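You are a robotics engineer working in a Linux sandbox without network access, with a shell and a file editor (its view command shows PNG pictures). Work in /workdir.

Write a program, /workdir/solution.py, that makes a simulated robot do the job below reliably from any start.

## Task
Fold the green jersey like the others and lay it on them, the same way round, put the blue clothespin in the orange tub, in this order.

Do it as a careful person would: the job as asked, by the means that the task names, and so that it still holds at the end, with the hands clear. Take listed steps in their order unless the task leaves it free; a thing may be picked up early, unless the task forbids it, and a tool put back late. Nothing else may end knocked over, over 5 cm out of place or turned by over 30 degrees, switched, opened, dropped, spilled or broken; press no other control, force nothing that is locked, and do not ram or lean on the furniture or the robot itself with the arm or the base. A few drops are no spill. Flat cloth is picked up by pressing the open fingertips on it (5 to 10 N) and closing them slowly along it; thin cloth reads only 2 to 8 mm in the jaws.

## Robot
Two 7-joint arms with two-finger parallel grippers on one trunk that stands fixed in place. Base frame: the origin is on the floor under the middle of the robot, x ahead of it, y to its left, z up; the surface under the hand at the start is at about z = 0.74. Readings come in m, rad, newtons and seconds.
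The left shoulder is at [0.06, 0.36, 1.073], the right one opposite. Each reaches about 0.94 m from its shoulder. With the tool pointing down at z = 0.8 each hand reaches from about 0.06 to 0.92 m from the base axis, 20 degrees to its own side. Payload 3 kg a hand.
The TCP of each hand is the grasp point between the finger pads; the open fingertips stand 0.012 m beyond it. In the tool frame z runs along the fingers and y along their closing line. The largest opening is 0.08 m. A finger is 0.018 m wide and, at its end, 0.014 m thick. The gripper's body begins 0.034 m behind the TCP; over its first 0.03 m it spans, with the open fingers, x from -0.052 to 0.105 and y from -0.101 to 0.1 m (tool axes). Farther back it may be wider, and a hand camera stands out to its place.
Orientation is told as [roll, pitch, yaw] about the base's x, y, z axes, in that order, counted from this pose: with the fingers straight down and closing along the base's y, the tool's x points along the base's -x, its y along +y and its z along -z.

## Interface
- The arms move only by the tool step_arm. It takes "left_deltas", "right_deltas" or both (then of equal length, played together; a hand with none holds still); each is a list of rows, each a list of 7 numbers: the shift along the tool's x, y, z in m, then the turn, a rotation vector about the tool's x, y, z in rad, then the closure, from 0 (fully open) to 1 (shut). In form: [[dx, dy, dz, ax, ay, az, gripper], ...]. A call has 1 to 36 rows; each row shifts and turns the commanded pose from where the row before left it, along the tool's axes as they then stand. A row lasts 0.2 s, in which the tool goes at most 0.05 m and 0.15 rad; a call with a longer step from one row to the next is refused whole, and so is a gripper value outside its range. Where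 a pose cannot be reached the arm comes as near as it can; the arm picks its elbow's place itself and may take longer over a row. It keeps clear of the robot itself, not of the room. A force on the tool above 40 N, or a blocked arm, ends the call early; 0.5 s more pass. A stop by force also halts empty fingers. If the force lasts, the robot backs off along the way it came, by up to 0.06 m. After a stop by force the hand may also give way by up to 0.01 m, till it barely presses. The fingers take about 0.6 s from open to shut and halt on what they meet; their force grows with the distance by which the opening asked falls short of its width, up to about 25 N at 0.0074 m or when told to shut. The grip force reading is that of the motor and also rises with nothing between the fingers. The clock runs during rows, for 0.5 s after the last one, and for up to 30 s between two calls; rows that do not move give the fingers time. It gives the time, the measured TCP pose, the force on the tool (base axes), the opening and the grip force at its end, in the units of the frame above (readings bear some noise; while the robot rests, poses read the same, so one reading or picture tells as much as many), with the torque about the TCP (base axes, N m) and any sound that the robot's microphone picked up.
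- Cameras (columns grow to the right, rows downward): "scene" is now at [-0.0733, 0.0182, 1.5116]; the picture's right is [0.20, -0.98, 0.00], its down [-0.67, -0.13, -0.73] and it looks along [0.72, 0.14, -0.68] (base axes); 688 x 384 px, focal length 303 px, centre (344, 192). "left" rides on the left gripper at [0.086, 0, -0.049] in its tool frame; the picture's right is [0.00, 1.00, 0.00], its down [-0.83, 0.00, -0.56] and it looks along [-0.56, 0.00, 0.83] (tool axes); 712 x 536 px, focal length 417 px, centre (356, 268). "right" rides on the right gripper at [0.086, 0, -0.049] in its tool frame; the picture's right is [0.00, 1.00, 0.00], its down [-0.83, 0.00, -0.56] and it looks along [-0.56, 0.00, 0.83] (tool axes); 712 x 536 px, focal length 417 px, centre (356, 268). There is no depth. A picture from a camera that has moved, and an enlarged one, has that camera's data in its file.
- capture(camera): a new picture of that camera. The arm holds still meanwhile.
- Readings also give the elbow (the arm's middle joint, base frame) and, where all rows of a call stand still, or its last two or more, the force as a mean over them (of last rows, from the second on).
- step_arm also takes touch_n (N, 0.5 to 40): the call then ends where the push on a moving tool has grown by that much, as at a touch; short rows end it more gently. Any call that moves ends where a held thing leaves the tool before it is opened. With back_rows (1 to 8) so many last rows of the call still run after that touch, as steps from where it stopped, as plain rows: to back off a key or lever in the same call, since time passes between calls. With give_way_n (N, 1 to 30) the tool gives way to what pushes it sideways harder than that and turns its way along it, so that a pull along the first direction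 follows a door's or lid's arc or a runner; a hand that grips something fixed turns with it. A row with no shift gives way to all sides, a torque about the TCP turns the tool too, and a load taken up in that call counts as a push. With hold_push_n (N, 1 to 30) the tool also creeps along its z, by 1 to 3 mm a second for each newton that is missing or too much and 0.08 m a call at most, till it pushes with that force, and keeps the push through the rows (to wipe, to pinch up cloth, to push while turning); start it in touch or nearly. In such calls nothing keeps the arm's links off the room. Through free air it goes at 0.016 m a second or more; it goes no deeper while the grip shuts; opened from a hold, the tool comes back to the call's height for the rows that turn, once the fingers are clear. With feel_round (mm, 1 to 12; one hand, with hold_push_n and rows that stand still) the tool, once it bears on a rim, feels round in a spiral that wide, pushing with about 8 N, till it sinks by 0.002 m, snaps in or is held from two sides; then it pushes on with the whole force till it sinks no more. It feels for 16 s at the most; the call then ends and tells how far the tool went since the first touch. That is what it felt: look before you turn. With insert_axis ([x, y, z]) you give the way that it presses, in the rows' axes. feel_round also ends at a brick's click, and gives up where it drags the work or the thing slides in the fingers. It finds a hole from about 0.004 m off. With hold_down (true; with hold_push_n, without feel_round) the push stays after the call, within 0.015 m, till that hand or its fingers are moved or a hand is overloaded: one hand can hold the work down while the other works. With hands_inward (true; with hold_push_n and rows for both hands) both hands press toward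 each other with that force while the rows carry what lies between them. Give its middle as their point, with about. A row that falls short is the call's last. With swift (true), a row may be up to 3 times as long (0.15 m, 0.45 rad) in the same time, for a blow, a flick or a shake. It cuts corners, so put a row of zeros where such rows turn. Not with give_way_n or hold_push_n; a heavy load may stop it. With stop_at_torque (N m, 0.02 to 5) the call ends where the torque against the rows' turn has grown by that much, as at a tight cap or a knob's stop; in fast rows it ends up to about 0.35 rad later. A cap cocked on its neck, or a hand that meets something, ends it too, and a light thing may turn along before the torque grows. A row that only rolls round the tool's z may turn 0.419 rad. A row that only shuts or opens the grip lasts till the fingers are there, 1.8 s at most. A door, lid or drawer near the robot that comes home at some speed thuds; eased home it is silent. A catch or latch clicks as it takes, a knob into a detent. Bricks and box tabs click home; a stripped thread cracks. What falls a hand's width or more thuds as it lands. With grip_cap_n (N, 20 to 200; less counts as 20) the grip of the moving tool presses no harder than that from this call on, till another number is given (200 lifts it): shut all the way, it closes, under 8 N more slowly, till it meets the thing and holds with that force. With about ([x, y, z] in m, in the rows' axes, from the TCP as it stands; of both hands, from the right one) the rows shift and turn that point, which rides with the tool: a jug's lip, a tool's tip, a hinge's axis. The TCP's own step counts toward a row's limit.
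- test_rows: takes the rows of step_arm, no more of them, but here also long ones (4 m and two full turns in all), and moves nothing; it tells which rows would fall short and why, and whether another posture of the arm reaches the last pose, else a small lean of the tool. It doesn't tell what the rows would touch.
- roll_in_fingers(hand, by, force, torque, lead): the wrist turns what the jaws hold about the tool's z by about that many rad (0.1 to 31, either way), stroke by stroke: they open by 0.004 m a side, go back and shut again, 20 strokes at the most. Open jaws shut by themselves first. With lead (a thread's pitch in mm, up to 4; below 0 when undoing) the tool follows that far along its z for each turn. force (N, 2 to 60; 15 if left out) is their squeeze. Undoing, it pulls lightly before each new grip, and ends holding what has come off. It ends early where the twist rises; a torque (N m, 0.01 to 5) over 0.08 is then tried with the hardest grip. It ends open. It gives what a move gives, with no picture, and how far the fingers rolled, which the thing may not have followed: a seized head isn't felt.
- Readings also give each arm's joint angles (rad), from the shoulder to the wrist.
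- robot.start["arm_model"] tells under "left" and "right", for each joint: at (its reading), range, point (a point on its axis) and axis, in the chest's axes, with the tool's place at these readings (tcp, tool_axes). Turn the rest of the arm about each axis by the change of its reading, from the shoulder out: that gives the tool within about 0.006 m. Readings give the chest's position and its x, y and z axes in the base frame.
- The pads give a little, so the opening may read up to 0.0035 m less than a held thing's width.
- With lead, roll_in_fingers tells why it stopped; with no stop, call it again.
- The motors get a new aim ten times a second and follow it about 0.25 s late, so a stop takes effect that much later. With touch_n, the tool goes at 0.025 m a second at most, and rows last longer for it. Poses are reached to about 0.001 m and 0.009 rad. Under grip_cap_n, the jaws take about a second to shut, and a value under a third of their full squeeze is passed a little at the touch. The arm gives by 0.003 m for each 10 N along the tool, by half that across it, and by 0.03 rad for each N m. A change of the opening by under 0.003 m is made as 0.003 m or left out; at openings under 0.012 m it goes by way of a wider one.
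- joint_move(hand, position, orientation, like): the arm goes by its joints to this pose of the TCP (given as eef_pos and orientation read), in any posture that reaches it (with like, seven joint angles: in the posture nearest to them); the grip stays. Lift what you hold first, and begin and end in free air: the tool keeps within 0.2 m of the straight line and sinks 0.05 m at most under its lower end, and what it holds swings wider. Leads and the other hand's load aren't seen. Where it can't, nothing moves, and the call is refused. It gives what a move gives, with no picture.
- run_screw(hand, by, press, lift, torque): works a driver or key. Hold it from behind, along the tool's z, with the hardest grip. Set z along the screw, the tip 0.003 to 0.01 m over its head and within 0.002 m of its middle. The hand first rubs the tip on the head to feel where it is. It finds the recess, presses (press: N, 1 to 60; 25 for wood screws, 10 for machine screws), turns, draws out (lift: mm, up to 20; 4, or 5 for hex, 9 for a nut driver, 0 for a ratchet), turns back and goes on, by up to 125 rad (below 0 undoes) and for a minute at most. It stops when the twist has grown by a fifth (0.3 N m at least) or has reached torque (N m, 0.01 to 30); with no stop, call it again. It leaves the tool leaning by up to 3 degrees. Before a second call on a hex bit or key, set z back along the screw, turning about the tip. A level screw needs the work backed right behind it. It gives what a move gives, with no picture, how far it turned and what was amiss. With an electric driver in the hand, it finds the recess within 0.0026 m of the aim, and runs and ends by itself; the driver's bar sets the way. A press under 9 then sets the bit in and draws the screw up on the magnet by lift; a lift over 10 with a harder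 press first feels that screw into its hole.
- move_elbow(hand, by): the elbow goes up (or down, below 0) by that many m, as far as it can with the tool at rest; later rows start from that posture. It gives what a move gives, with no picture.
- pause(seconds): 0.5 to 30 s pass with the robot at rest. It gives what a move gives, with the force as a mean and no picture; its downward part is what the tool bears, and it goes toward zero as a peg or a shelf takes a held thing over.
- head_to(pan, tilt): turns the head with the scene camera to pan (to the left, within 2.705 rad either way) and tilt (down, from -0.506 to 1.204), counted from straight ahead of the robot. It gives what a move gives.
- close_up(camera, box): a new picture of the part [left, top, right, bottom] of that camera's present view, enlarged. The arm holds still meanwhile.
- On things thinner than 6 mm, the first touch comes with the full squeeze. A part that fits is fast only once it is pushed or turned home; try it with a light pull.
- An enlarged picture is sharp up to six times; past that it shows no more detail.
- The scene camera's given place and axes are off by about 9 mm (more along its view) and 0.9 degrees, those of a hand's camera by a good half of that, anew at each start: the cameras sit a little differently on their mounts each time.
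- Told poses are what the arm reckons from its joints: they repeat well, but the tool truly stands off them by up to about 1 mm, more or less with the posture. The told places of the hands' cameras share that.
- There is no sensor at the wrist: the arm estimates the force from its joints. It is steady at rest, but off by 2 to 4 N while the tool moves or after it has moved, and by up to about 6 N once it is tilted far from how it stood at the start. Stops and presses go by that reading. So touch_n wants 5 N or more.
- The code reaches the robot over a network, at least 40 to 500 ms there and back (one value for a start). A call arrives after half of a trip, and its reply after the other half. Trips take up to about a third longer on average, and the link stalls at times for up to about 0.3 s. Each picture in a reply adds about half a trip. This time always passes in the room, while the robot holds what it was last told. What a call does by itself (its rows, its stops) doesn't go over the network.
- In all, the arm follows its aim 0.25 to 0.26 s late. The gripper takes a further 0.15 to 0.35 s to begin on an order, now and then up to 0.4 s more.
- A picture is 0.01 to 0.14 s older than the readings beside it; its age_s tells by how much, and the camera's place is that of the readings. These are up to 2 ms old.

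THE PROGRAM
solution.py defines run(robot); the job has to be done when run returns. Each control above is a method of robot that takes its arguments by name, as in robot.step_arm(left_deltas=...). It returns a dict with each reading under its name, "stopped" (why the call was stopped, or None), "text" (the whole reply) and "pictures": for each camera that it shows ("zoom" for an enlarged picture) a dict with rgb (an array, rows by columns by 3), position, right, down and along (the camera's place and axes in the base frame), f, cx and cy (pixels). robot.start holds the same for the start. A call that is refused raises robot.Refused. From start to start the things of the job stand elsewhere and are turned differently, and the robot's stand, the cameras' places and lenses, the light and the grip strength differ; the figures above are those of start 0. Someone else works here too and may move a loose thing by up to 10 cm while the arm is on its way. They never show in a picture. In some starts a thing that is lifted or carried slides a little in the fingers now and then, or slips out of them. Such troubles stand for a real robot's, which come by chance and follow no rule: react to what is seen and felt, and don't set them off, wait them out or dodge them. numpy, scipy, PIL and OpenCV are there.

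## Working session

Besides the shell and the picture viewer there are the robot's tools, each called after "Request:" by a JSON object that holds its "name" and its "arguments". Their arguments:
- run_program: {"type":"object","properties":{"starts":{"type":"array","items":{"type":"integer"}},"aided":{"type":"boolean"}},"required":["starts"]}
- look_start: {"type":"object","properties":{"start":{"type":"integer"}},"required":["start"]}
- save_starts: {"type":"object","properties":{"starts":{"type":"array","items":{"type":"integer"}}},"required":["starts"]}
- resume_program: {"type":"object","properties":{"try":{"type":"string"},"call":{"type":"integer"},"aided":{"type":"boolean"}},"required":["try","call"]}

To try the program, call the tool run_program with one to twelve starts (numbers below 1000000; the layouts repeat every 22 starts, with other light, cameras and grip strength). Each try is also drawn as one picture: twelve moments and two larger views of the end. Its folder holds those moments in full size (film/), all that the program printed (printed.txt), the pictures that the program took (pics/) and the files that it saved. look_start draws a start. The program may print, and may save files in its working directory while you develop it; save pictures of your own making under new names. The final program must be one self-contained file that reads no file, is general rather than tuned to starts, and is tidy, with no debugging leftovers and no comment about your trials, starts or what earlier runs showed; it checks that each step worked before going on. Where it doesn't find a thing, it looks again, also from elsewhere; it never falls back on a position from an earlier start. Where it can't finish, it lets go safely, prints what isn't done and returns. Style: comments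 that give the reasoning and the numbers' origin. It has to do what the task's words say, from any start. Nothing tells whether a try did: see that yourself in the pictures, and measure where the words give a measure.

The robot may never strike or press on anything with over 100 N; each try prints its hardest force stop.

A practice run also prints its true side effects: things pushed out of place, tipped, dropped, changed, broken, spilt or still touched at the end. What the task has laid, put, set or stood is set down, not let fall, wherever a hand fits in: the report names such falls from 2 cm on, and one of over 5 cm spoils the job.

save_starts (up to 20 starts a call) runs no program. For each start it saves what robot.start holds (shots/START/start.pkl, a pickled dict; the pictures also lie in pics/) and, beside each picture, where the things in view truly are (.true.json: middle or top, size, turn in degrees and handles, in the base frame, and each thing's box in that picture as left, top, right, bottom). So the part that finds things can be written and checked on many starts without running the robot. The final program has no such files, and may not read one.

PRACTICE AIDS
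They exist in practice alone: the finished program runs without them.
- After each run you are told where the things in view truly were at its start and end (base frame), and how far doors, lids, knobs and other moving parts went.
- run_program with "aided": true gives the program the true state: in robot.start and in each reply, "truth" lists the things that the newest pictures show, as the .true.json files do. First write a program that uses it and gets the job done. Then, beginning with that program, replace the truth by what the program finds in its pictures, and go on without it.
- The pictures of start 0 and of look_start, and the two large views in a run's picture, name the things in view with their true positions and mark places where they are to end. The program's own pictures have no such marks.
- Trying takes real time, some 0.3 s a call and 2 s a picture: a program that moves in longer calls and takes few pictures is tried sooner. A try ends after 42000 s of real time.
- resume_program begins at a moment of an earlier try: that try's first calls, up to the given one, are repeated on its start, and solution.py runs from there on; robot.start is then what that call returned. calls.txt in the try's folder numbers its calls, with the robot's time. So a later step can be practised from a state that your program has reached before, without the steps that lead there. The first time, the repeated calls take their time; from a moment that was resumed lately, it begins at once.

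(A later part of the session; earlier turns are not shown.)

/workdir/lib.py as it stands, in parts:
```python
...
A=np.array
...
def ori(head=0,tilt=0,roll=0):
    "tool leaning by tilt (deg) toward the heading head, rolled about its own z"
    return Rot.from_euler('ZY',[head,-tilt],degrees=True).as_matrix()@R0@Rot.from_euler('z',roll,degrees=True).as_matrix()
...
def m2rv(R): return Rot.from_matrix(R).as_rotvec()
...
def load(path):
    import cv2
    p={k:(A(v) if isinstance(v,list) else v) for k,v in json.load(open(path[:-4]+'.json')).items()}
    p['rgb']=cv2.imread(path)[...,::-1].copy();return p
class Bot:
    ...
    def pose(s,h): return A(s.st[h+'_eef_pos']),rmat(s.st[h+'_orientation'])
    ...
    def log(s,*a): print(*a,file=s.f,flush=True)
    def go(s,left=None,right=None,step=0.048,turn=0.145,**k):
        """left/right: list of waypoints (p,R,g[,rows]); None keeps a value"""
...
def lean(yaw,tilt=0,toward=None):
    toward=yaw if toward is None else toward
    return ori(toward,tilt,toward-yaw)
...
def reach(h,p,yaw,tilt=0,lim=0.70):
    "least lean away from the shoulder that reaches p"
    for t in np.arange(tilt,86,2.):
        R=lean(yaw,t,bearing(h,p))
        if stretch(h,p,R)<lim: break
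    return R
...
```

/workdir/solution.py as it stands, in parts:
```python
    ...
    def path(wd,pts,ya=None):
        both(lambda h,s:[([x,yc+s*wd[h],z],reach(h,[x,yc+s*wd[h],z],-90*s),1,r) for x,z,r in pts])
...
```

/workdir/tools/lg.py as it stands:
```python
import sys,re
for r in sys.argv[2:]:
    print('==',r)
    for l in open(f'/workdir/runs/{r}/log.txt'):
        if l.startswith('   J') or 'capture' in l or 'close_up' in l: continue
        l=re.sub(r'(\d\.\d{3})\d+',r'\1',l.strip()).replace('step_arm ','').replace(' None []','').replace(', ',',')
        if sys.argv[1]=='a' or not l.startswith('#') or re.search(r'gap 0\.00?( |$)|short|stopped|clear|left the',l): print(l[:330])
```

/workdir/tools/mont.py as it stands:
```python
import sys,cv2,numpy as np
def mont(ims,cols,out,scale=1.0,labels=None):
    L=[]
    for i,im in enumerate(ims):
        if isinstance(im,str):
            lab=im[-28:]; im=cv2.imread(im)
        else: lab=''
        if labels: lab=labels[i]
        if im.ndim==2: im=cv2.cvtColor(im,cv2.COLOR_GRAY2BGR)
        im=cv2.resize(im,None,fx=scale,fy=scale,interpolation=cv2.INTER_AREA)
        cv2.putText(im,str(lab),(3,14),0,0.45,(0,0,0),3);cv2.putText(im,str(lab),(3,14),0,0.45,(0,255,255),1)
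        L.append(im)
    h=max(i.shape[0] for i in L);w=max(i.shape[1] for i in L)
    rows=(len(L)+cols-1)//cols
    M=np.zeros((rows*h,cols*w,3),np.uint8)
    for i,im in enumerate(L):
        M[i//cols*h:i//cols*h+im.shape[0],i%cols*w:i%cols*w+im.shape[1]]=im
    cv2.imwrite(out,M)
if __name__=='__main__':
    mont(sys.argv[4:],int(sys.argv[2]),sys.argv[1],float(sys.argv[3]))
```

View /workdir/view/a.png

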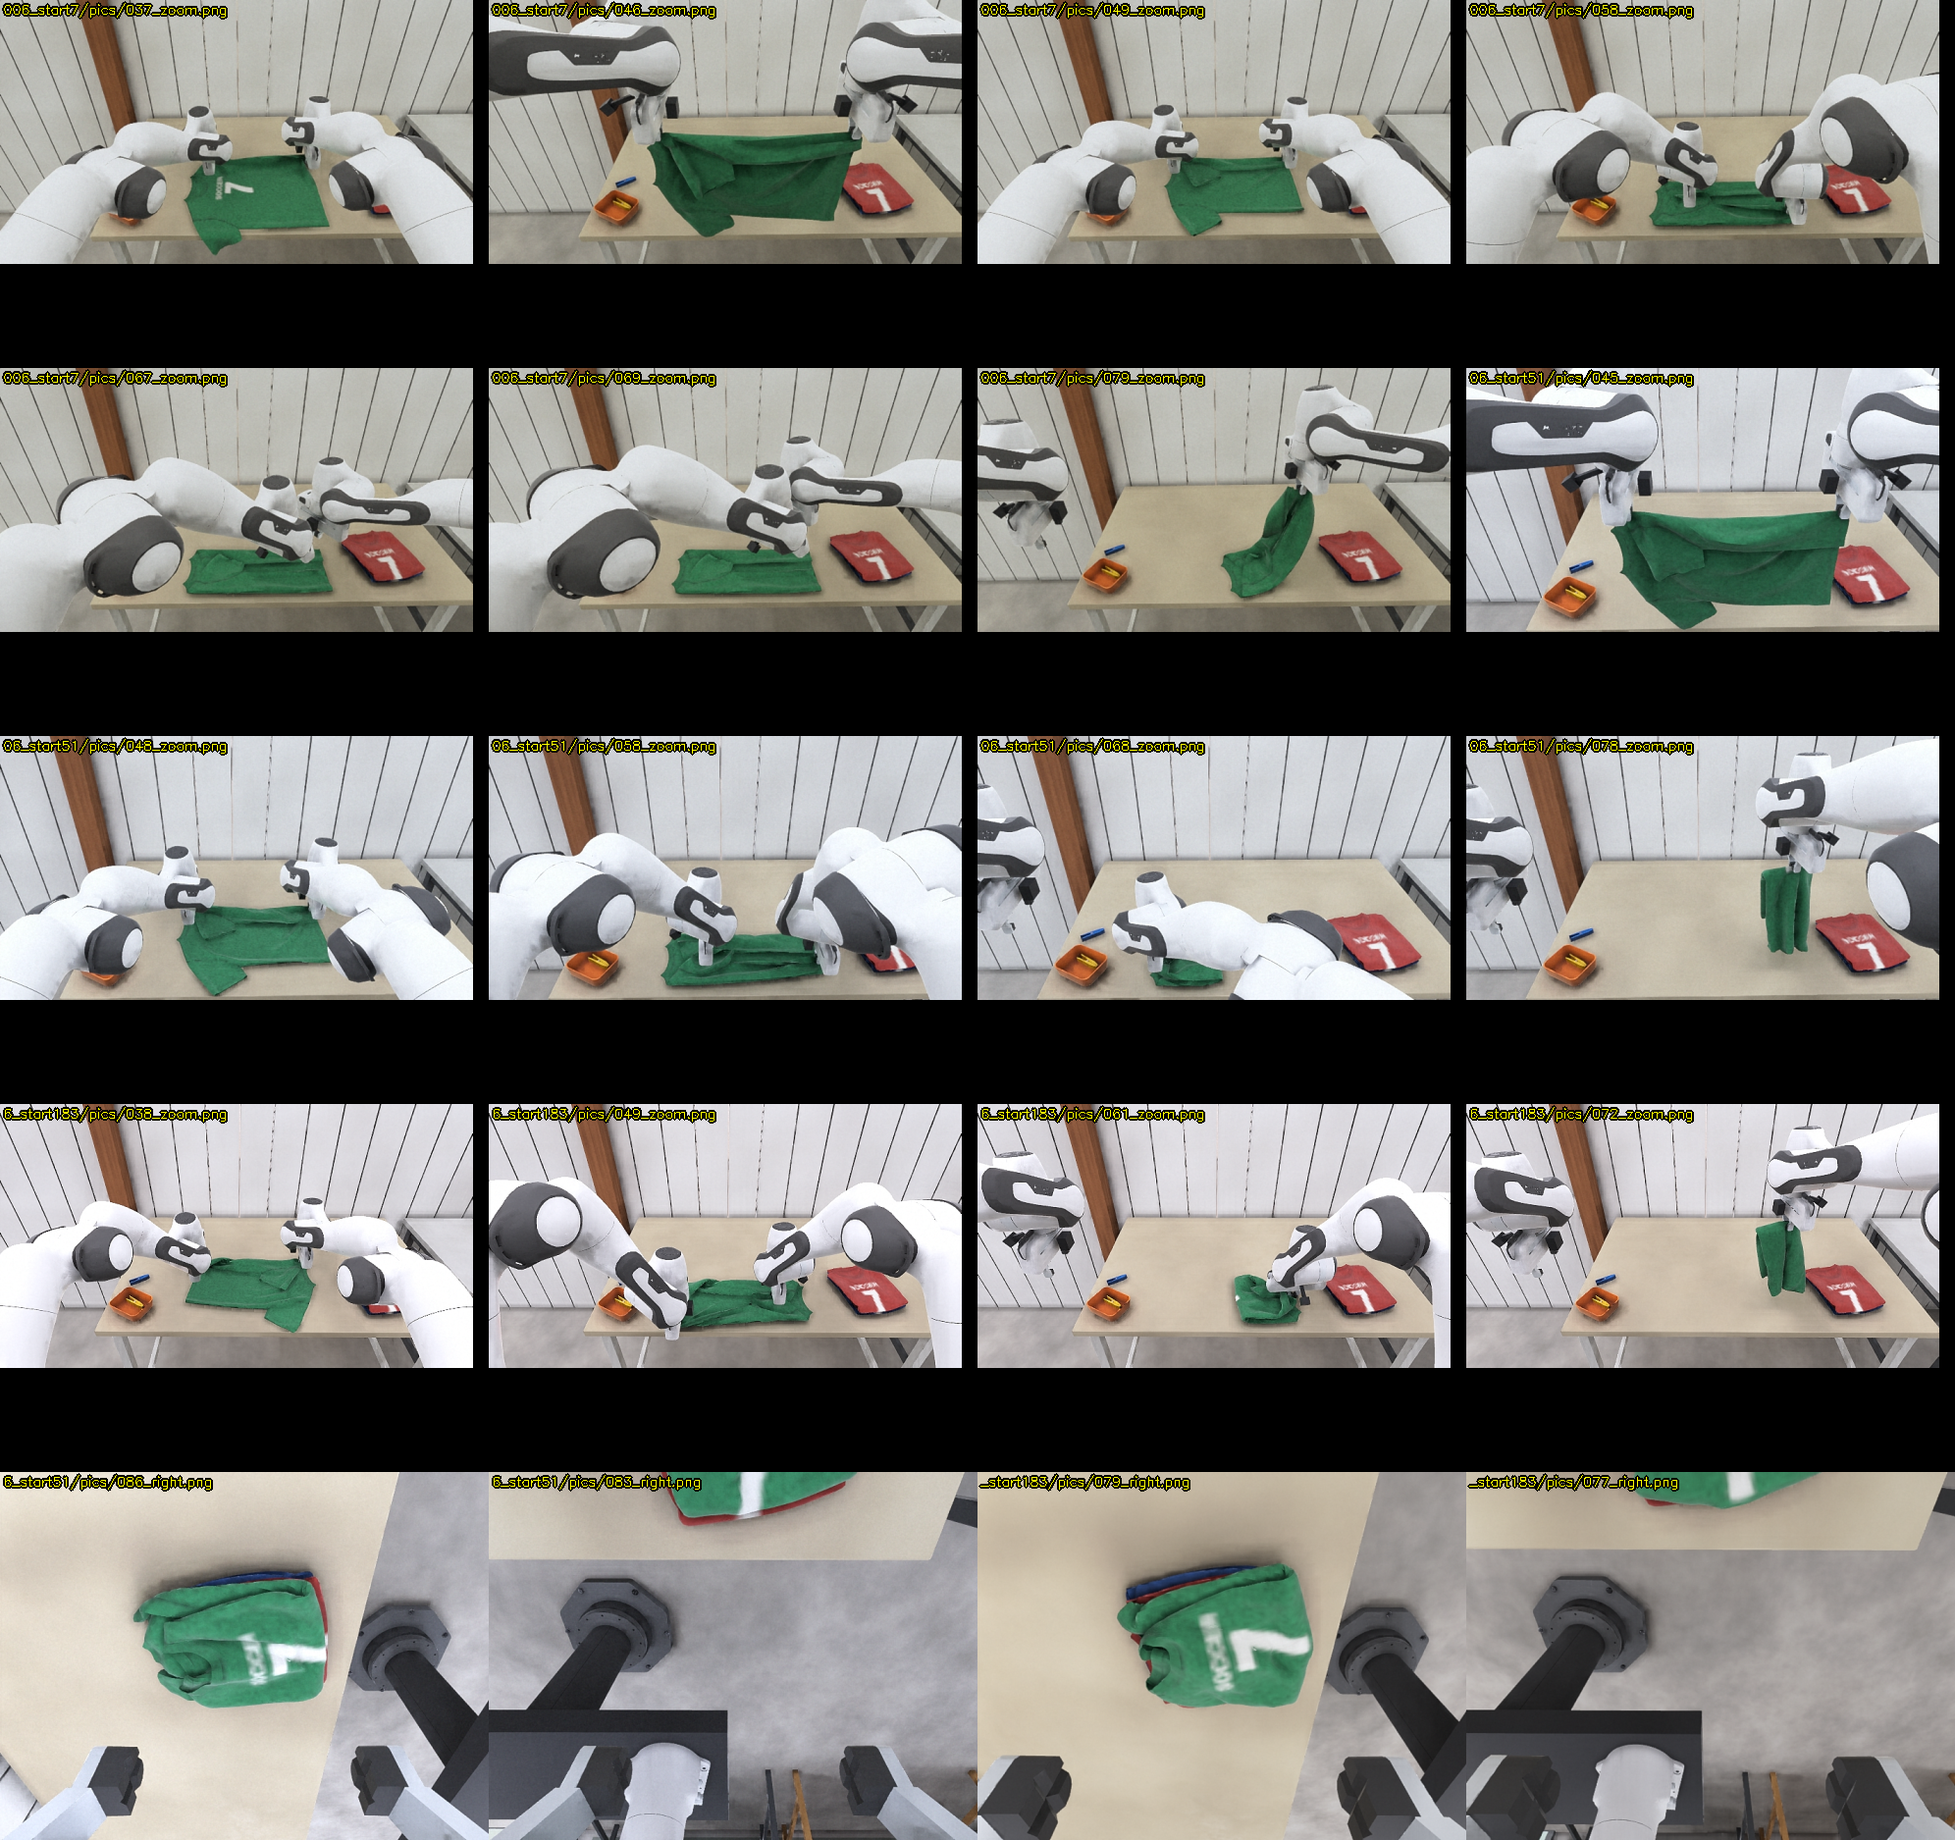

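```bash
cd /workdir; python3 - <<'E'
import sys,glob,cv2;sys.path.insert(0,'tools')
from mont import mont
fs=[];L=[]
for r in('7','29','51','73'):
    for f in sorted(glob.glob(f'runs/006_start{r}/pics/*zoom.png'))[0:7]:
        if len(L)%7 in(0,1,2,3,5,6): fs.append(cv2.imread(f)[:,130:560])
        L.append(r)
mont(fs,6,'view/a.png',0.75)
E
for r in 29 51 73; do python3 tools/lg.py a 006_start$r | grep -E '^#(14|22|24|32|33|35|37) '; done
```

```text
#14 real 121 t 40.1 | r n6 [0.680,0.020,0.963] F[-1.2,-1.7,0.7] gap 0.002
#22 real 341 t 56.0 | l n17 [0.749,-0.068,0.756] F[-0.3,0.2,6.5] gap 0.001
#24 real 120 t 61.7 | l n8 [0.469,0.105,1.199] F[0.3,1.0,1.0] gap 0.001 | r n8 [0.471,-0.280,1.199] F[-0.2,0.0,-0.2] gap 0.002
#32 real 93 t 76.3 | l n15 [0.603,0.138,0.755] F[0.4,0.4,7.9] gap 0.002 | r n15 [0.590,-0.287,0.754] F[0.0,-1.4,9.4] gap 0.001
#33 real 87 t 79.5 | l n12 [0.469,0.147,1.156] F[-0.4,0.4,0.9] gap 0.002 | r n12 [0.468,-0.281,1.155] F[-0.4,-1.3,-0.7] gap 0.001
#35 real 165 t 84.7 | l n18 [0.861,0.146,0.771] F[0.5,1.4,1.8] gap 0.002 | r n18 [0.858,-0.281,0.768] F[-0.5,0.0,-0.5] gap 0.001
#37 real 69 t 86.5 | l n4 [0.861,0.146,0.820] F[0.6,0.6,-0.1] gap 0.029 | r n4 [0.859,-0.280,0.817] F[1.0,0.5,-0.7] gap 0.029
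#14 real 173 t 46.8 | r n6 [0.664,0.052,0.959] F[-0.7,-2.1,-0.2] gap 0.002
#22 real 447 t 67.4 | l n17 [0.693,-0.123,0.758] F[-3.6,-1.3,6.1] gap 0.003
#24 real 69 t 73.1 | l n8 [0.468,0.105,1.199] F[-1.4,-1.7,-1.2] gap 0.002 | r n8 [0.470,-0.279,1.199] F[-1.4,1.1,-0.6] gap 0.002
#32 real 180 t 88.6 | l n15 [0.590,0.149,0.754] F[-2.5,-2.8,8.9] gap 0.003 | r n15 [0.601,-0.274,0.755] F[-2.3,1.9,9.8] gap 0.004
#33 real 113 t 91.7 | l n12 [0.469,0.141,1.157] F[-2.0,-0.5,-0.3] gap 0.003 | r n12 [0.471,-0.282,1.156] F[-1.1,-0.6,-1.2] gap 0.004
#35 real 167 t 96.8 | l n18 [0.860,0.142,0.769] F[-0.6,-1.2,-0.2] gap 0.003 | r n18 [0.860,-0.280,0.771] F[-2.2,0.3,-1.3] gap 0.004
#37 real 70 t 98.9 | l n4 [0.861,0.142,0.819] F[-1.9,-1.8,-1.8] gap 0.029 | r n4 [0.860,-0.280,0.821] F[-0.5,0.3,-1.5] gap 0.029
#14 real 129 t 44.1 | r n6 [0.652,0.014,0.961] F[2.2,-0.2,1.8] gap 0.002
#22 real 303 t 62.6 | l n17 [0.749,-0.070,0.756] F[-2.0,-0.4,7.6] gap 0.002
#24 real 100 t 68.9 | l n8 [0.471,0.105,1.200] F[-1.8,-2.1,0.8] gap 0.002 | r n8 [0.471,-0.279,1.200] F[-0.6,1.2,0.9] gap 0.002
#32 real 254 t 91.1 | l n15 [0.599,0.141,0.754] F[-1.4,-0.1,9.1] gap 0.003 | r n15 [0.591,-0.291,0.755] F[-0.2,0.1,11.9] gap 0.001
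#33 real 113 t 94.5 | l n12 [0.470,0.149,1.157] F[-0.2,-1.0,0.5] gap 0.003 | r n12 [0.472,-0.280,1.156] F[0.6,0.9,-0.7] gap 0.001
#35 real 152 t 100.4 | l n18 [0.860,0.152,0.767] F[-0.9,-1.5,-0.4] gap 0.003 | r n18 [0.859,-0.284,0.768] F[-0.6,1.8,0.2] gap 0.001
#37 real 63 t 103.2 | l n4 [0.861,0.152,0.818] F[-0.1,-1.5,-0.9] gap 0.030 | r n4 [0.859,-0.283,0.819] F[0.9,0.1,0.7] gap 0.029
```

View /workdir/view/a.png

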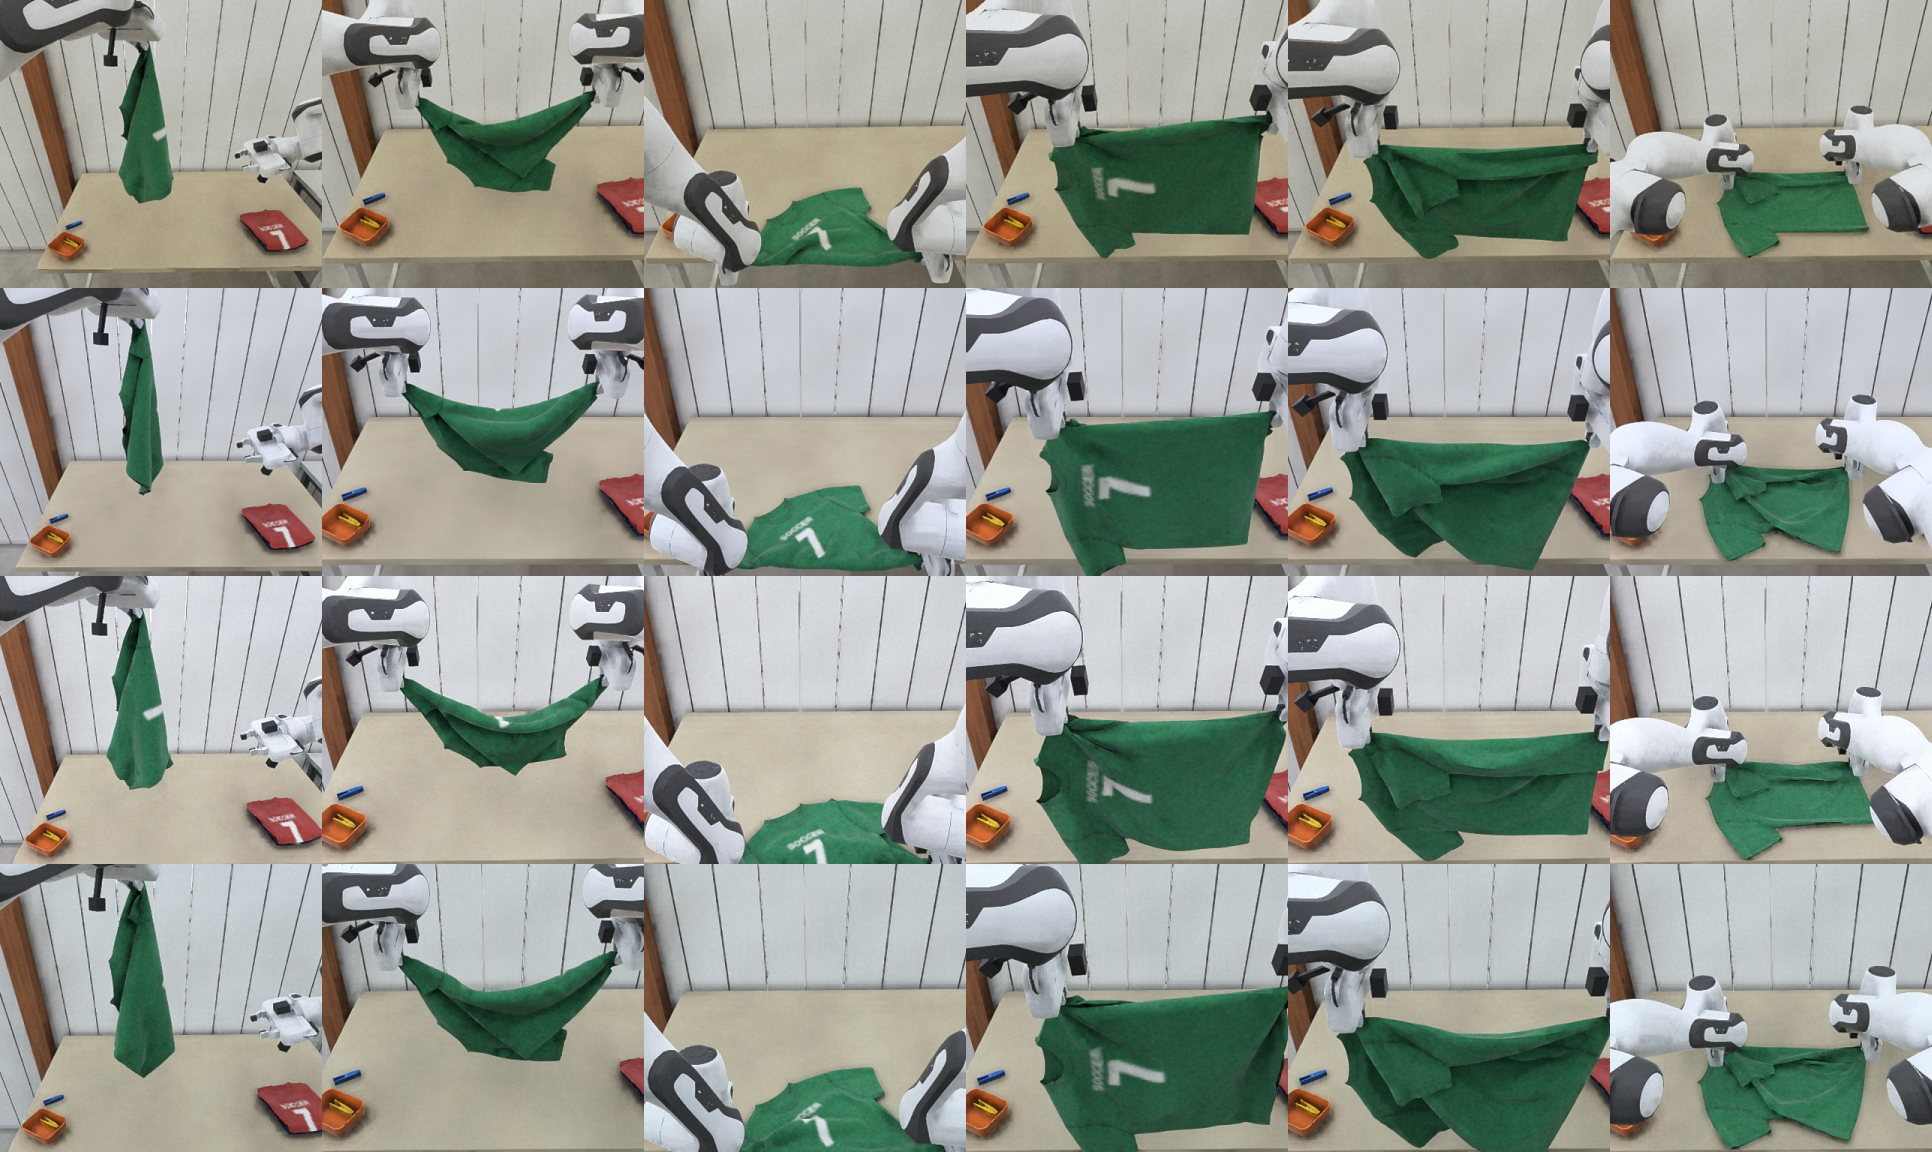

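```bash
cd /workdir; for r in 7 29 51 73 161 183 205; do echo $r $(grep -oE '[lr] n(1[5-9]|20) \[[^]]*0\.75[0-9]*\] F\[[^]]*\] gap [0-9.]*' runs/006_start$r/log.txt | sed -E 's/ n.*, ([0-9.-]*)\] gap /:\1N:/' ); done
cp solution.py exp6.py
cat > solution.py <<'E'
import sys,re;sys.path.insert(0,'/workdir')
from lib import *
def rows(p,R,W):
    out=[]
    for q,Q in W: out.append([*map(float,R.T@(A(q)-p)),*map(float,m2rv(R.T@Q)),0.5]);p,R=A(q),Q
    return out
def run(robot):
    b=Bot(robot);n=int(os.getcwd().split('start')[-1]);i=(n-7)//22
    yh=[-0.33,-0.28,-0.2,-0.1][i%4];mode=i//4
    ry=[180,0,180][mode];lr=[180,180,0][mode]
    b.go(left=[([0.5,0.25,1.0],ori(-90 if lr else 0),0.5),([0.48,0.15,0.95],lean(-179.9 if lr else 0,25,0),0.5)],right=[([0.65,-0.36,1.0],ori(90 if ry else 0),0.5),([0.7,-0.36,0.95],ori(ry-0.1),0.5)])
    for lt in (20,35,50):
        res=[]
        for lh in (0,-20,-40):
          for rt in (0,20):
            L=lean(lh-lr,lt,lh);Rr=lean(ry-20,rt,-20) if rt else ori(ry)
            WL=[(b.pose('left')[0],L),([0.535,yh,0.82],L),([0.535,yh,0.752],L),([0.535,yh+0.01,0.95],L)];WR=[([0.725,yh,0.82],Rr),([0.725,yh,0.82],Rr),([0.725,yh,0.752],Rr),([0.725,yh+0.01,0.95],Rr)]
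            for dy,z in((0.1,0.96),(0.2,0.9),(0.33,0.775)):
                WL.append(([0.535,yh+dy,z],L));WR.append(([0.725,yh+dy,z],reach('right',[0.725,yh+0.33,0.775],ry)))
            t=robot.test_rows(left_deltas=rows(*b.pose('left'),WL),right_deltas=rows(*b.pose('right'),WR))['text']
            b.log(yh,mode,lt,lh,rt,t.replace('\n',' ')[:600])
E
```

```text
7 l:9.4N:0.004 l:8.2N:0.004 l:8.7N:0.0031 r:10.3N:0.0034 l:8.5N:0.0037 r:8.1N:0.0037 r:6.1N:0.0053
29 l:10.9N:0.0029 l:6.5N:0.0019 l:7.9N:0.0029 r:9.4N:0.0019 l:11.5N:0.0013 r:9.6N:0.0026
51 l:4.2N:0.0043 l:6.1N:0.0032 l:8.9N:0.0036 r:9.8N:0.004 l:7.2N:0.0032 r:9.8N:0.0036
73 l:8.7N:0.0032 l:7.6N:0.0021 l:9.1N:0.0035 r:11.9N:0.0018 l:9.6N:0.0024 r:10.1N:0.0032
161 r:6.4N:0.0044 r:5.5N:0.0037 l:9.5N:0.0044 r:9.1N:0.0037 l:9.2N:0.0041 r:5.9N:0.0033 r:7.6N:0.0044
183 r:7.5N:0.003 r:9.4N:0.0028 l:10.8N:0.0037 r:8.0N:0.0025
205 r:7.9N:0.0029 r:13.5N:0.0061
```

Request:
{"name": "run_program", "arguments": {"starts": [7,29,51,73,95,117,139,161,183,205]}}

```text
start 7: the program ran to its end; ended at 8 s after 19 calls; force stops 0; side effects: none; picture: runs/007_start7/film.png
truly, at the start (base frame, m): green soccer jersey middle [0.737, -0.136, 0.766], its own corners (two of the hem, then the upper outer ends) [[0.693, -0.176, 0.746], [0.702, -0.124, 0.742], [0.757, -0.164, 0.741], [0.686, 0.001, 0.747]], the middle of its top edge [0.761, -0.086, 0.742], 20% lying open; blue clothespin middle [0.747, 0.258, 0.748], turned -59.0 degrees; pin tub top [0.608, 0.244, 0.744], turned -117.0 degrees; orange tub middle [0.608, 0.244, 0.76], turned -117.0 degrees; yellow clothespin middle [0.629, 0.233, 0.752], turned -121.0 degrees; folded red soccer jersey middle [0.692, -0.508, 0.771], turned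 -77.0 degrees
truly, at the end (base frame, m): green soccer jersey middle [0.737, -0.136, 0.766], its own corners (two of the hem, then the upper outer ends) [[0.693, -0.176, 0.746], [0.702, -0.124, 0.742], [0.757, -0.164, 0.741], [0.686, 0.001, 0.747]], the middle of its top edge [0.761, -0.086, 0.742], 20% lying open; blue clothespin middle [0.747, 0.258, 0.748], turned -59.0 degrees; pin tub top [0.608, 0.244, 0.744], turned -117.0 degrees; folded red soccer jersey middle [0.692, -0.508, 0.771], turned -77.0 degrees; folded blue soccer jersey middle [0.705, -0.507, 0.75], turned -80.0 degrees; orange tub middle [0.608, 0.244, 0.76], turned -117.0 degrees; yellow clothespin middle [0.629, 0.233, 0.752], turned -121.0 degrees

start 29: the program ran to its end; ended at 7 s after 19 calls; force stops 0; side effects: none; picture: runs/007_start29/film.png
truly, at the start (base frame, m): green soccer jersey middle [0.737, -0.136, 0.766], its own corners (two of the hem, then the upper outer ends) [[0.693, -0.176, 0.746], [0.702, -0.124, 0.742], [0.757, -0.164, 0.741], [0.686, 0.001, 0.747]], the middle of its top edge [0.761, -0.086, 0.742], 20% lying open; blue clothespin middle [0.747, 0.258, 0.748], turned -59.0 degrees; pin tub top [0.608, 0.244, 0.744], turned -117.0 degrees; orange tub middle [0.608, 0.244, 0.76], turned -117.0 degrees; yellow clothespin middle [0.629, 0.233, 0.752], turned -121.0 degrees
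truly, at the end (base frame, m): green soccer jersey middle [0.737, -0.136, 0.766], its own corners (two of the hem, then the upper outer ends) [[0.693, -0.176, 0.746], [0.702, -0.124, 0.742], [0.757, -0.164, 0.741], [0.686, 0.001, 0.747]], the middle of its top edge [0.761, -0.086, 0.742], 20% lying open; blue clothespin middle [0.747, 0.258, 0.748], turned -59.0 degrees; pin tub top [0.608, 0.244, 0.744], turned -117.0 degrees; folded red soccer jersey middle [0.692, -0.508, 0.771], turned -77.0 degrees; folded blue soccer jersey middle [0.705, -0.507, 0.75], turned -80.0 degrees; orange tub middle [0.608, 0.244, 0.76], turned -117.0 degrees; yellow clothespin middle [0.629, 0.233, 0.752], turned -121.0 degrees

start 51: the program ran to its end; ended at 7 s after 19 calls; force stops 0; side effects: none; picture: runs/007_start51/film.png
truly, at the start (base frame, m): green soccer jersey middle [0.737, -0.136, 0.766], its own corners (two of the hem, then the upper outer ends) [[0.693, -0.176, 0.746], [0.702, -0.124, 0.742], [0.757, -0.164, 0.741], [0.686, 0.001, 0.747]], the middle of its top edge [0.761, -0.086, 0.742], 20% lying open; blue clothespin middle [0.747, 0.258, 0.748], turned -59.0 degrees; pin tub top [0.608, 0.244, 0.744], turned -117.0 degrees; orange tub middle [0.608, 0.244, 0.76], turned -117.0 degrees; yellow clothespin middle [0.629, 0.233, 0.752], turned -121.0 degrees
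truly, at the end (base frame, m): green soccer jersey middle [0.737, -0.136, 0.766], its own corners (two of the hem, then the upper outer ends) [[0.693, -0.176, 0.746], [0.702, -0.124, 0.742], [0.757, -0.164, 0.741], [0.686, 0.001, 0.747]], the middle of its top edge [0.761, -0.086, 0.742], 20% lying open; blue clothespin middle [0.747, 0.258, 0.748], turned -59.0 degrees; pin tub top [0.608, 0.244, 0.744], turned -117.0 degrees; folded red soccer jersey middle [0.692, -0.508, 0.771], turned -77.0 degrees; folded blue soccer jersey middle [0.705, -0.507, 0.75], turned -80.0 degrees; orange tub middle [0.608, 0.244, 0.76], turned -117.0 degrees; yellow clothespin middle [0.629, 0.233, 0.752], turned -121.0 degrees

start 73: the program ran to its end; ended at 13 s after 19 calls; force stops 0; side effects: none; picture: runs/007_start73/film.png
truly, at the start (base frame, m): green soccer jersey middle [0.737, -0.136, 0.766], its own corners (two of the hem, then the upper outer ends) [[0.693, -0.176, 0.746], [0.702, -0.124, 0.742], [0.757, -0.164, 0.741], [0.686, 0.001, 0.747]], the middle of its top edge [0.761, -0.086, 0.742], 20% lying open; blue clothespin middle [0.747, 0.258, 0.748], turned -59.0 degrees; pin tub top [0.608, 0.244, 0.744], turned -117.0 degrees; orange tub middle [0.608, 0.244, 0.76], turned -117.0 degrees; yellow clothespin middle [0.629, 0.233, 0.752], turned -121.0 degrees; folded red soccer jersey middle [0.692, -0.508, 0.771], turned -77.0 degrees; folded blue soccer jersey middle [0.705, -0.507, 0.75], turned -80.0 degrees
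truly, at the end (base frame, m): green soccer jersey middle [0.737, -0.136, 0.766], its own corners (two of the hem, then the upper outer ends) [[0.693, -0.176, 0.746], [0.702, -0.124, 0.742], [0.757, -0.164, 0.741], [0.686, 0.001, 0.747]], the middle of its top edge [0.761, -0.086, 0.742], 20% lying open; blue clothespin middle [0.747, 0.258, 0.748], turned -59.0 degrees; pin tub top [0.608, 0.244, 0.744], turned -117.0 degrees; folded red soccer jersey middle [0.692, -0.508, 0.771], turned -77.0 degrees; folded blue soccer jersey middle [0.705, -0.507, 0.75], turned -80.0 degrees; orange tub middle [0.608, 0.244, 0.76], turned -117.0 degrees; yellow clothespin middle [0.629, 0.233, 0.752], turned -121.0 degrees

start 95: the program ran to its end; ended at 9 s after 19 calls; force stops 0; side effects: none; picture: runs/007_start95/film.png
truly, at the start (base frame, m): green soccer jersey middle [0.737, -0.136, 0.766], its own corners (two of the hem, then the upper outer ends) [[0.693, -0.176, 0.746], [0.702, -0.124, 0.742], [0.757, -0.164, 0.741], [0.686, 0.001, 0.747]], the middle of its top edge [0.761, -0.086, 0.742], 20% lying open; blue clothespin middle [0.747, 0.258, 0.748], turned -59.0 degrees; pin tub top [0.608, 0.244, 0.744], turned -117.0 degrees; orange tub middle [0.608, 0.244, 0.76], turned -117.0 degrees; yellow clothespin middle [0.629, 0.233, 0.752], turned -121.0 degrees; folded red soccer jersey middle [0.692, -0.508, 0.771], turned -77.0 degrees
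truly, at the end (base frame, m): green soccer jersey middle [0.737, -0.136, 0.766], its own corners (two of the hem, then the upper outer ends) [[0.693, -0.176, 0.746], [0.702, -0.124, 0.742], [0.757, -0.164, 0.741], [0.686, 0.001, 0.747]], the middle of its top edge [0.761, -0.086, 0.742], 20% lying open; blue clothespin middle [0.747, 0.258, 0.748], turned -59.0 degrees; pin tub top [0.608, 0.244, 0.744], turned -117.0 degrees; folded red soccer jersey middle [0.692, -0.508, 0.771], turned -77.0 degrees; folded blue soccer jersey middle [0.705, -0.507, 0.75], turned -80.0 degrees; orange tub middle [0.608, 0.244, 0.76], turned -117.0 degrees; yellow clothespin middle [0.629, 0.233, 0.752], turned -121.0 degrees

start 117: the program ran to its end; ended at 10 s after 19 calls; force stops 0; side effects: none; picture: runs/007_start117/film.png
truly, at the start (base frame, m): green soccer jersey middle [0.737, -0.136, 0.766], its own corners (two of the hem, then the upper outer ends) [[0.693, -0.176, 0.746], [0.702, -0.124, 0.742], [0.757, -0.164, 0.741], [0.686, 0.001, 0.747]], the middle of its top edge [0.761, -0.086, 0.742], 20% lying open; blue clothespin middle [0.747, 0.258, 0.748], turned -59.0 degrees; pin tub top [0.608, 0.244, 0.744], turned -117.0 degrees; orange tub middle [0.608, 0.244, 0.76], turned -117.0 degrees; yellow clothespin middle [0.629, 0.233, 0.752], turned -121.0 degrees
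truly, at the end (base frame, m): green soccer jersey middle [0.737, -0.136, 0.766], its own corners (two of the hem, then the upper outer ends) [[0.693, -0.176, 0.746], [0.702, -0.124, 0.742], [0.757, -0.164, 0.741], [0.686, 0.001, 0.747]], the middle of its top edge [0.761, -0.086, 0.742], 20% lying open; blue clothespin middle [0.747, 0.258, 0.748], turned -59.0 degrees; pin tub top [0.608, 0.244, 0.744], turned -117.0 degrees; folded red soccer jersey middle [0.692, -0.508, 0.771], turned -77.0 degrees; folded blue soccer jersey middle [0.705, -0.507, 0.75], turned -80.0 degrees; orange tub middle [0.608, 0.244, 0.76], turned -117.0 degrees; yellow clothespin middle [0.629, 0.233, 0.752], turned -121.0 degrees

start 139: the program ran to its end; ended at 12 s after 19 calls; force stops 0; side effects: none; picture: runs/007_start139/film.png
truly, at the start (base frame, m): green soccer jersey middle [0.737, -0.136, 0.766], its own corners (two of the hem, then the upper outer ends) [[0.693, -0.176, 0.746], [0.702, -0.124, 0.742], [0.757, -0.164, 0.741], [0.686, 0.001, 0.747]], the middle of its top edge [0.761, -0.086, 0.742], 20% lying open; blue clothespin middle [0.747, 0.258, 0.748], turned -59.0 degrees; pin tub top [0.608, 0.244, 0.744], turned -117.0 degrees; orange tub middle [0.608, 0.244, 0.76], turned -117.0 degrees; yellow clothespin middle [0.629, 0.233, 0.752], turned -121.0 degrees; folded red soccer jersey middle [0.692, -0.508, 0.771], turned -77.0 degrees
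truly, at the end (base frame, m): green soccer jersey middle [0.737, -0.136, 0.766], its own corners (two of the hem, then the upper outer ends) [[0.693, -0.176, 0.746], [0.702, -0.124, 0.742], [0.757, -0.164, 0.741], [0.686, 0.001, 0.747]], the middle of its top edge [0.761, -0.086, 0.742], 20% lying open; blue clothespin middle [0.747, 0.258, 0.748], turned -59.0 degrees; pin tub top [0.608, 0.244, 0.744], turned -117.0 degrees; folded red soccer jersey middle [0.692, -0.508, 0.771], turned -77.0 degrees; folded blue soccer jersey middle [0.705, -0.507, 0.75], turned -80.0 degrees; orange tub middle [0.608, 0.244, 0.76], turned -117.0 degrees; yellow clothespin middle [0.629, 0.233, 0.752], turned -121.0 degrees

start 161: the program ran to its end; ended at 7 s after 19 calls; force stops 0; side effects: none; picture: runs/007_start161/film.png
truly, at the start (base frame, m): green soccer jersey middle [0.737, -0.136, 0.766], its own corners (two of the hem, then the upper outer ends) [[0.693, -0.176, 0.746], [0.702, -0.124, 0.742], [0.757, -0.164, 0.741], [0.686, 0.001, 0.747]], the middle of its top edge [0.761, -0.086, 0.742], 20% lying open; blue clothespin middle [0.747, 0.258, 0.748], turned -59.0 degrees; pin tub top [0.608, 0.244, 0.744], turned -117.0 degrees; orange tub middle [0.608, 0.244, 0.76], turned -117.0 degrees; yellow clothespin middle [0.629, 0.233, 0.752], turned -121.0 degrees; folded red soccer jersey middle [0.692, -0.508, 0.771], turned -77.0 degrees
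truly, at the end (base frame, m): green soccer jersey middle [0.737, -0.136, 0.766], its own corners (two of the hem, then the upper outer ends) [[0.693, -0.176, 0.746], [0.702, -0.124, 0.742], [0.757, -0.164, 0.741], [0.686, 0.001, 0.747]], the middle of its top edge [0.761, -0.086, 0.742], 20% lying open; blue clothespin middle [0.747, 0.258, 0.748], turned -59.0 degrees; pin tub top [0.608, 0.244, 0.744], turned -117.0 degrees; folded red soccer jersey middle [0.692, -0.508, 0.771], turned -77.0 degrees; folded blue soccer jersey middle [0.705, -0.507, 0.75], turned -80.0 degrees; orange tub middle [0.608, 0.244, 0.76], turned -117.0 degrees; yellow clothespin middle [0.629, 0.233, 0.752], turned -121.0 degrees

start 183: the program ran to its end; ended at 10 s after 19 calls; force stops 0; side effects: none; picture: runs/007_start183/film.png
truly, at the start (base frame, m): green soccer jersey middle [0.737, -0.136, 0.766], its own corners (two of the hem, then the upper outer ends) [[0.693, -0.176, 0.746], [0.702, -0.124, 0.742], [0.757, -0.164, 0.741], [0.686, 0.001, 0.747]], the middle of its top edge [0.761, -0.086, 0.742], 20% lying open; blue clothespin middle [0.747, 0.258, 0.748], turned -59.0 degrees; pin tub top [0.608, 0.244, 0.744], turned -117.0 degrees; orange tub middle [0.608, 0.244, 0.76], turned -117.0 degrees; yellow clothespin middle [0.629, 0.233, 0.752], turned -121.0 degrees; folded red soccer jersey middle [0.692, -0.508, 0.771], turned -77.0 degrees; folded blue soccer jersey middle [0.705, -0.507, 0.75], turned -80.0 degrees
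truly, at the end (base frame, m): green soccer jersey middle [0.737, -0.136, 0.766], its own corners (two of the hem, then the upper outer ends) [[0.693, -0.176, 0.746], [0.702, -0.124, 0.742], [0.757, -0.164, 0.741], [0.686, 0.001, 0.747]], the middle of its top edge [0.761, -0.086, 0.742], 20% lying open; blue clothespin middle [0.747, 0.258, 0.748], turned -59.0 degrees; pin tub top [0.608, 0.244, 0.744], turned -117.0 degrees; folded red soccer jersey middle [0.692, -0.508, 0.771], turned -77.0 degrees; folded blue soccer jersey middle [0.705, -0.507, 0.75], turned -80.0 degrees; orange tub middle [0.608, 0.244, 0.76], turned -117.0 degrees; yellow clothespin middle [0.629, 0.233, 0.752], turned -121.0 degrees

start 205: the program ran to its end; ended at 8 s after 19 calls; force stops 0; side effects: none; picture: runs/007_start205/film.png
truly, at the start (base frame, m): green soccer jersey middle [0.737, -0.136, 0.766], its own corners (two of the hem, then the upper outer ends) [[0.693, -0.176, 0.746], [0.702, -0.124, 0.742], [0.757, -0.164, 0.741], [0.686, 0.001, 0.747]], the middle of its top edge [0.761, -0.086, 0.742], 20% lying open; blue clothespin middle [0.747, 0.258, 0.748], turned -59.0 degrees; pin tub top [0.608, 0.244, 0.744], turned -117.0 degrees; orange tub middle [0.608, 0.244, 0.76], turned -117.0 degrees; yellow clothespin middle [0.629, 0.233, 0.752], turned -121.0 degrees
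truly, at the end (base frame, m): green soccer jersey middle [0.737, -0.136, 0.766], its own corners (two of the hem, then the upper outer ends) [[0.693, -0.176, 0.746], [0.702, -0.124, 0.742], [0.757, -0.164, 0.741], [0.686, 0.001, 0.747]], the middle of its top edge [0.761, -0.086, 0.742], 20% lying open; blue clothespin middle [0.747, 0.258, 0.748], turned -59.0 degrees; pin tub top [0.608, 0.244, 0.744], turned -117.0 degrees; folded red soccer jersey middle [0.692, -0.508, 0.771], turned -77.0 degrees; folded blue soccer jersey middle [0.705, -0.507, 0.75], turned -80.0 degrees; orange tub middle [0.608, 0.244, 0.76], turned -117.0 degrees; yellow clothespin middle [0.629, 0.233, 0.752], turned -121.0 degrees
```

```bash
cd /workdir; sed -n 2,3p runs/007_start7/log.txt | cut -c1-700; python3 - <<'E'
import re
for n in [7,29,51,73,95,117,139,161,183,205]:
    o=[]
    for l in open(f'runs/007_start{n}/log.txt'):
        if l[0]=='#': continue
        a=l.split(' ',5);t=a[5]
        m=re.findall(r'(left|right)|row (\d+): (the arm would meet the other|the arm is stretched|[^;]{0,25})',t)
        o.append(f'{a[2]},{a[3]},{a[4]}:'+(''.join(x[0][:1].upper()+x[1]+('m' if 'meet' in x[2] else 's' if 'stret' in x[2] else '?' if x[2] else '') for x in m) if 'row ' in t else 'ok'))
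    print(a[0],a[1],' '.join(o))
E
```

```text
-0.33 0 20 0 0 left hand would fall short: row 3, 5, 6 (row 3: the arm is stretched; short by 0.034 m and 0.0 rad; another posture of the arm reaches the last pose) right hand would fall short: row 6 (row 6: the arm would meet the other arm; short by 0.087 m and 0.0 rad; another posture of the arm reaches the last pose)
-0.33 0 20 0 20 left hand would fall short: row 2, 3 (row 2: the arm would meet the other arm; short by 0.129 m and 0.0 rad; another posture of the arm reaches the last pose) right hand would fall short: row 3 (row 3: the arm would meet the other arm; short by 0.013 m and 0.0 rad; another posture of the arm reaches the last pose)
-0.33 0 20,0,0:L3sR6m 20,0,20:L2mR3m 20,-20,0:L4mR6m 20,-20,20:L2mR3m 20,-40,0:L4m 20,-40,20:L2mR4m 35,0,0: 35,0,20:L2mR3m 35,-20,0: 35,-20,20:L2mR4m 35,-40,0:L2? 35,-40,20:L2m 50,0,0: 50,0,20:L2mR4m 50,-20,0: 50,-20,20:L2mR4m 50,-40,0:L2? 50,-40,20:L2?
-0.28 0 20,0,0:L4m 20,0,20:L2mR3m 20,-20,0:L4m 20,-20,20:L2mR4m 20,-40,0:L4m 20,-40,20:L2mR4m 35,0,0: 35,0,20:L2mR3m 35,-20,0: 35,-20,20:L2mR4m 35,-40,0:L2? 35,-40,20:L2m 50,0,0: 50,0,20:L2mR4m 50,-20,0: 50,-20,20:L2mR4m 50,-40,0:L2? 50,-40,20:L2m
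-0.2 0 20,0,0:L4m 20,0,20:L2mR3m 20,-20,0:L4m 20,-20,20:L2m 20,-40,0:L4m 20,-40,20:L2mR4m 35,0,0: 35,0,20:L2mR3m 35,-20,0: 35,-20,20:L2mR4m 35,-40,0:L2? 35,-40,20:L2mR4m 50,0,0:L6m 50,0,20:L2mR4m 50,-20,0: 50,-20,20:L2mR4m 50,-40,0:L2? 50,-40,20:L2mR4m
-0.1 0 20,0,0:R5? 20,0,20:L2mR3m 20,-20,0:R5? 20,-20,20:L2mR4m 20,-40,0:R5m 20,-40,20:L2mR4m 35,0,0:R5m 35,0,20:L2mR3m 35,-20,0:R5? 35,-20,20:L2mR4m 35,-40,0:L5mR5m 35,-40,20:L2mR4m 50,0,0:R5m 50,0,20:L2mR4m 50,-20,0:R5? 50,-20,20:L2mR4m 50,-40,0:R5? 50,-40,20:L2mR4m
-0.33 1 20,0,0:L3sR6m 20,0,20:L2mR3m 20,-20,0:L5m 20,-20,20:L2mR4m 20,-40,0:L4m 20,-40,20:L2mR4m 35,0,0: 35,0,20:L2mR4m 35,-20,0: 35,-20,20:L2mR4m 35,-40,0:L2? 35,-40,20:L2m 50,0,0: 50,0,20:L2mR3m 50,-20,0: 50,-20,20:L2mR3m 50,-40,0:L2? 50,-40,20:L2m
-0.28 1 20,0,0:L4m 20,0,20:L2mR3m 20,-20,0:L4m 20,-20,20:L2mR4m 20,-40,0:L4m 20,-40,20:L2mR4m 35,0,0: 35,0,20:L2mR3m 35,-20,0: 35,-20,20:L2mR4m 35,-40,0:L2? 35,-40,20:L2m 50,0,0: 50,0,20:L2mR4m 50,-20,0: 50,-20,20:L2mR4m 50,-40,0:L2? 50,-40,20:L2m
-0.2 1 20,0,0:L4m 20,0,20:L2mR3m 20,-20,0:L4m 20,-20,20:L2mR4m 20,-40,0:L4m 20,-40,20:L2mR4m 35,0,0: 35,0,20:L2mR3m 35,-20,0: 35,-20,20:L2mR4m 35,-40,0:L2? 35,-40,20:L2mR4m 50,0,0: 50,0,20:L2mR4m 50,-20,0:L6m 50,-20,20:L2mR4m 50,-40,0:L2? 50,-40,20:L2mR4m
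-0.1 1 20,0,0:R5m 20,0,20:L2mR3m 20,-20,0:R5? 20,-20,20:L2mR4m 20,-40,0:R5m 20,-40,20:L2mR4m 35,0,0:R5m 35,0,20:L2mR3m 35,-20,0:R5? 35,-20,20:L2mR4m 35,-40,0:L5mR5m 35,-40,20:L2mR4m 50,0,0:R5? 50,0,20:L2mR4m 50,-20,0:R5? 50,-20,20:L2mR4m 50,-40,0:R5? 50,-40,20:L2mR4m
-0.33 2 20,0,0:L3sR6m 20,0,20:L2mR3m 20,-20,0:L4m 20,-20,20:L2mR3m 20,-40,0:L4m 20,-40,20:L2mR3m 35,0,0: 35,0,20:L2m 35,-20,0: 35,-20,20:L2m 35,-40,0:L2? 35,-40,20:L2? 50,0,0: 50,0,20: 50,-20,0:L2? 50,-20,20:L2? 50,-40,0: 50,-40,20:
-0.28 2 20,0,0:L2mR6m 20,0,20:L2mR3m 20,-20,0:L4m 20,-20,20:L2mR3m 20,-40,0:L4m 20,-40,20:L2m 35,0,0: 35,0,20:L2m 35,-20,0: 35,-20,20:L2m 35,-40,0:L2? 35,-40,20:L2? 50,0,0: 50,0,20: 50,-20,0:L2? 50,-20,20:L2? 50,-40,0:L2? 50,-40,20:L2?
```

```bash
cd /workdir; sed -n 8p runs/007_start7/log.txt | cut -c1-300; python3 - <<'E'
import sys;sys.path.insert(0,'/workdir');sys.path.insert(0,'tools')
from lib import *
from mont import mont
ims=[]
for n in range(0,24,2):
    for c in('left','right'):
        p=load(f'shots/{n}/pics/000_{c}.png');ims.append(p['rgb'][350:,40:680,::-1].copy())
mont(ims,4,'view/a.png',0.7)
print({k:v for k,v in p.items() if k!='rgb'})
E
```

```text
-0.33 0 35 0 0 every row is in reach
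{'position': array([ 0.5072, -0.025 ,  1.0578]), 'right': array([3.0e-04, 1.0e+00, 1.1e-03]), 'down': array([ 8.271e-01, -8.000e-04,  5.620e-01]), 'along': array([ 5.620e-01,  7.000e-04, -8.271e-01]), 'f': 416.9, 'cx': 356.0, 'cy': 268.0, 'age_s': 0.028}
```

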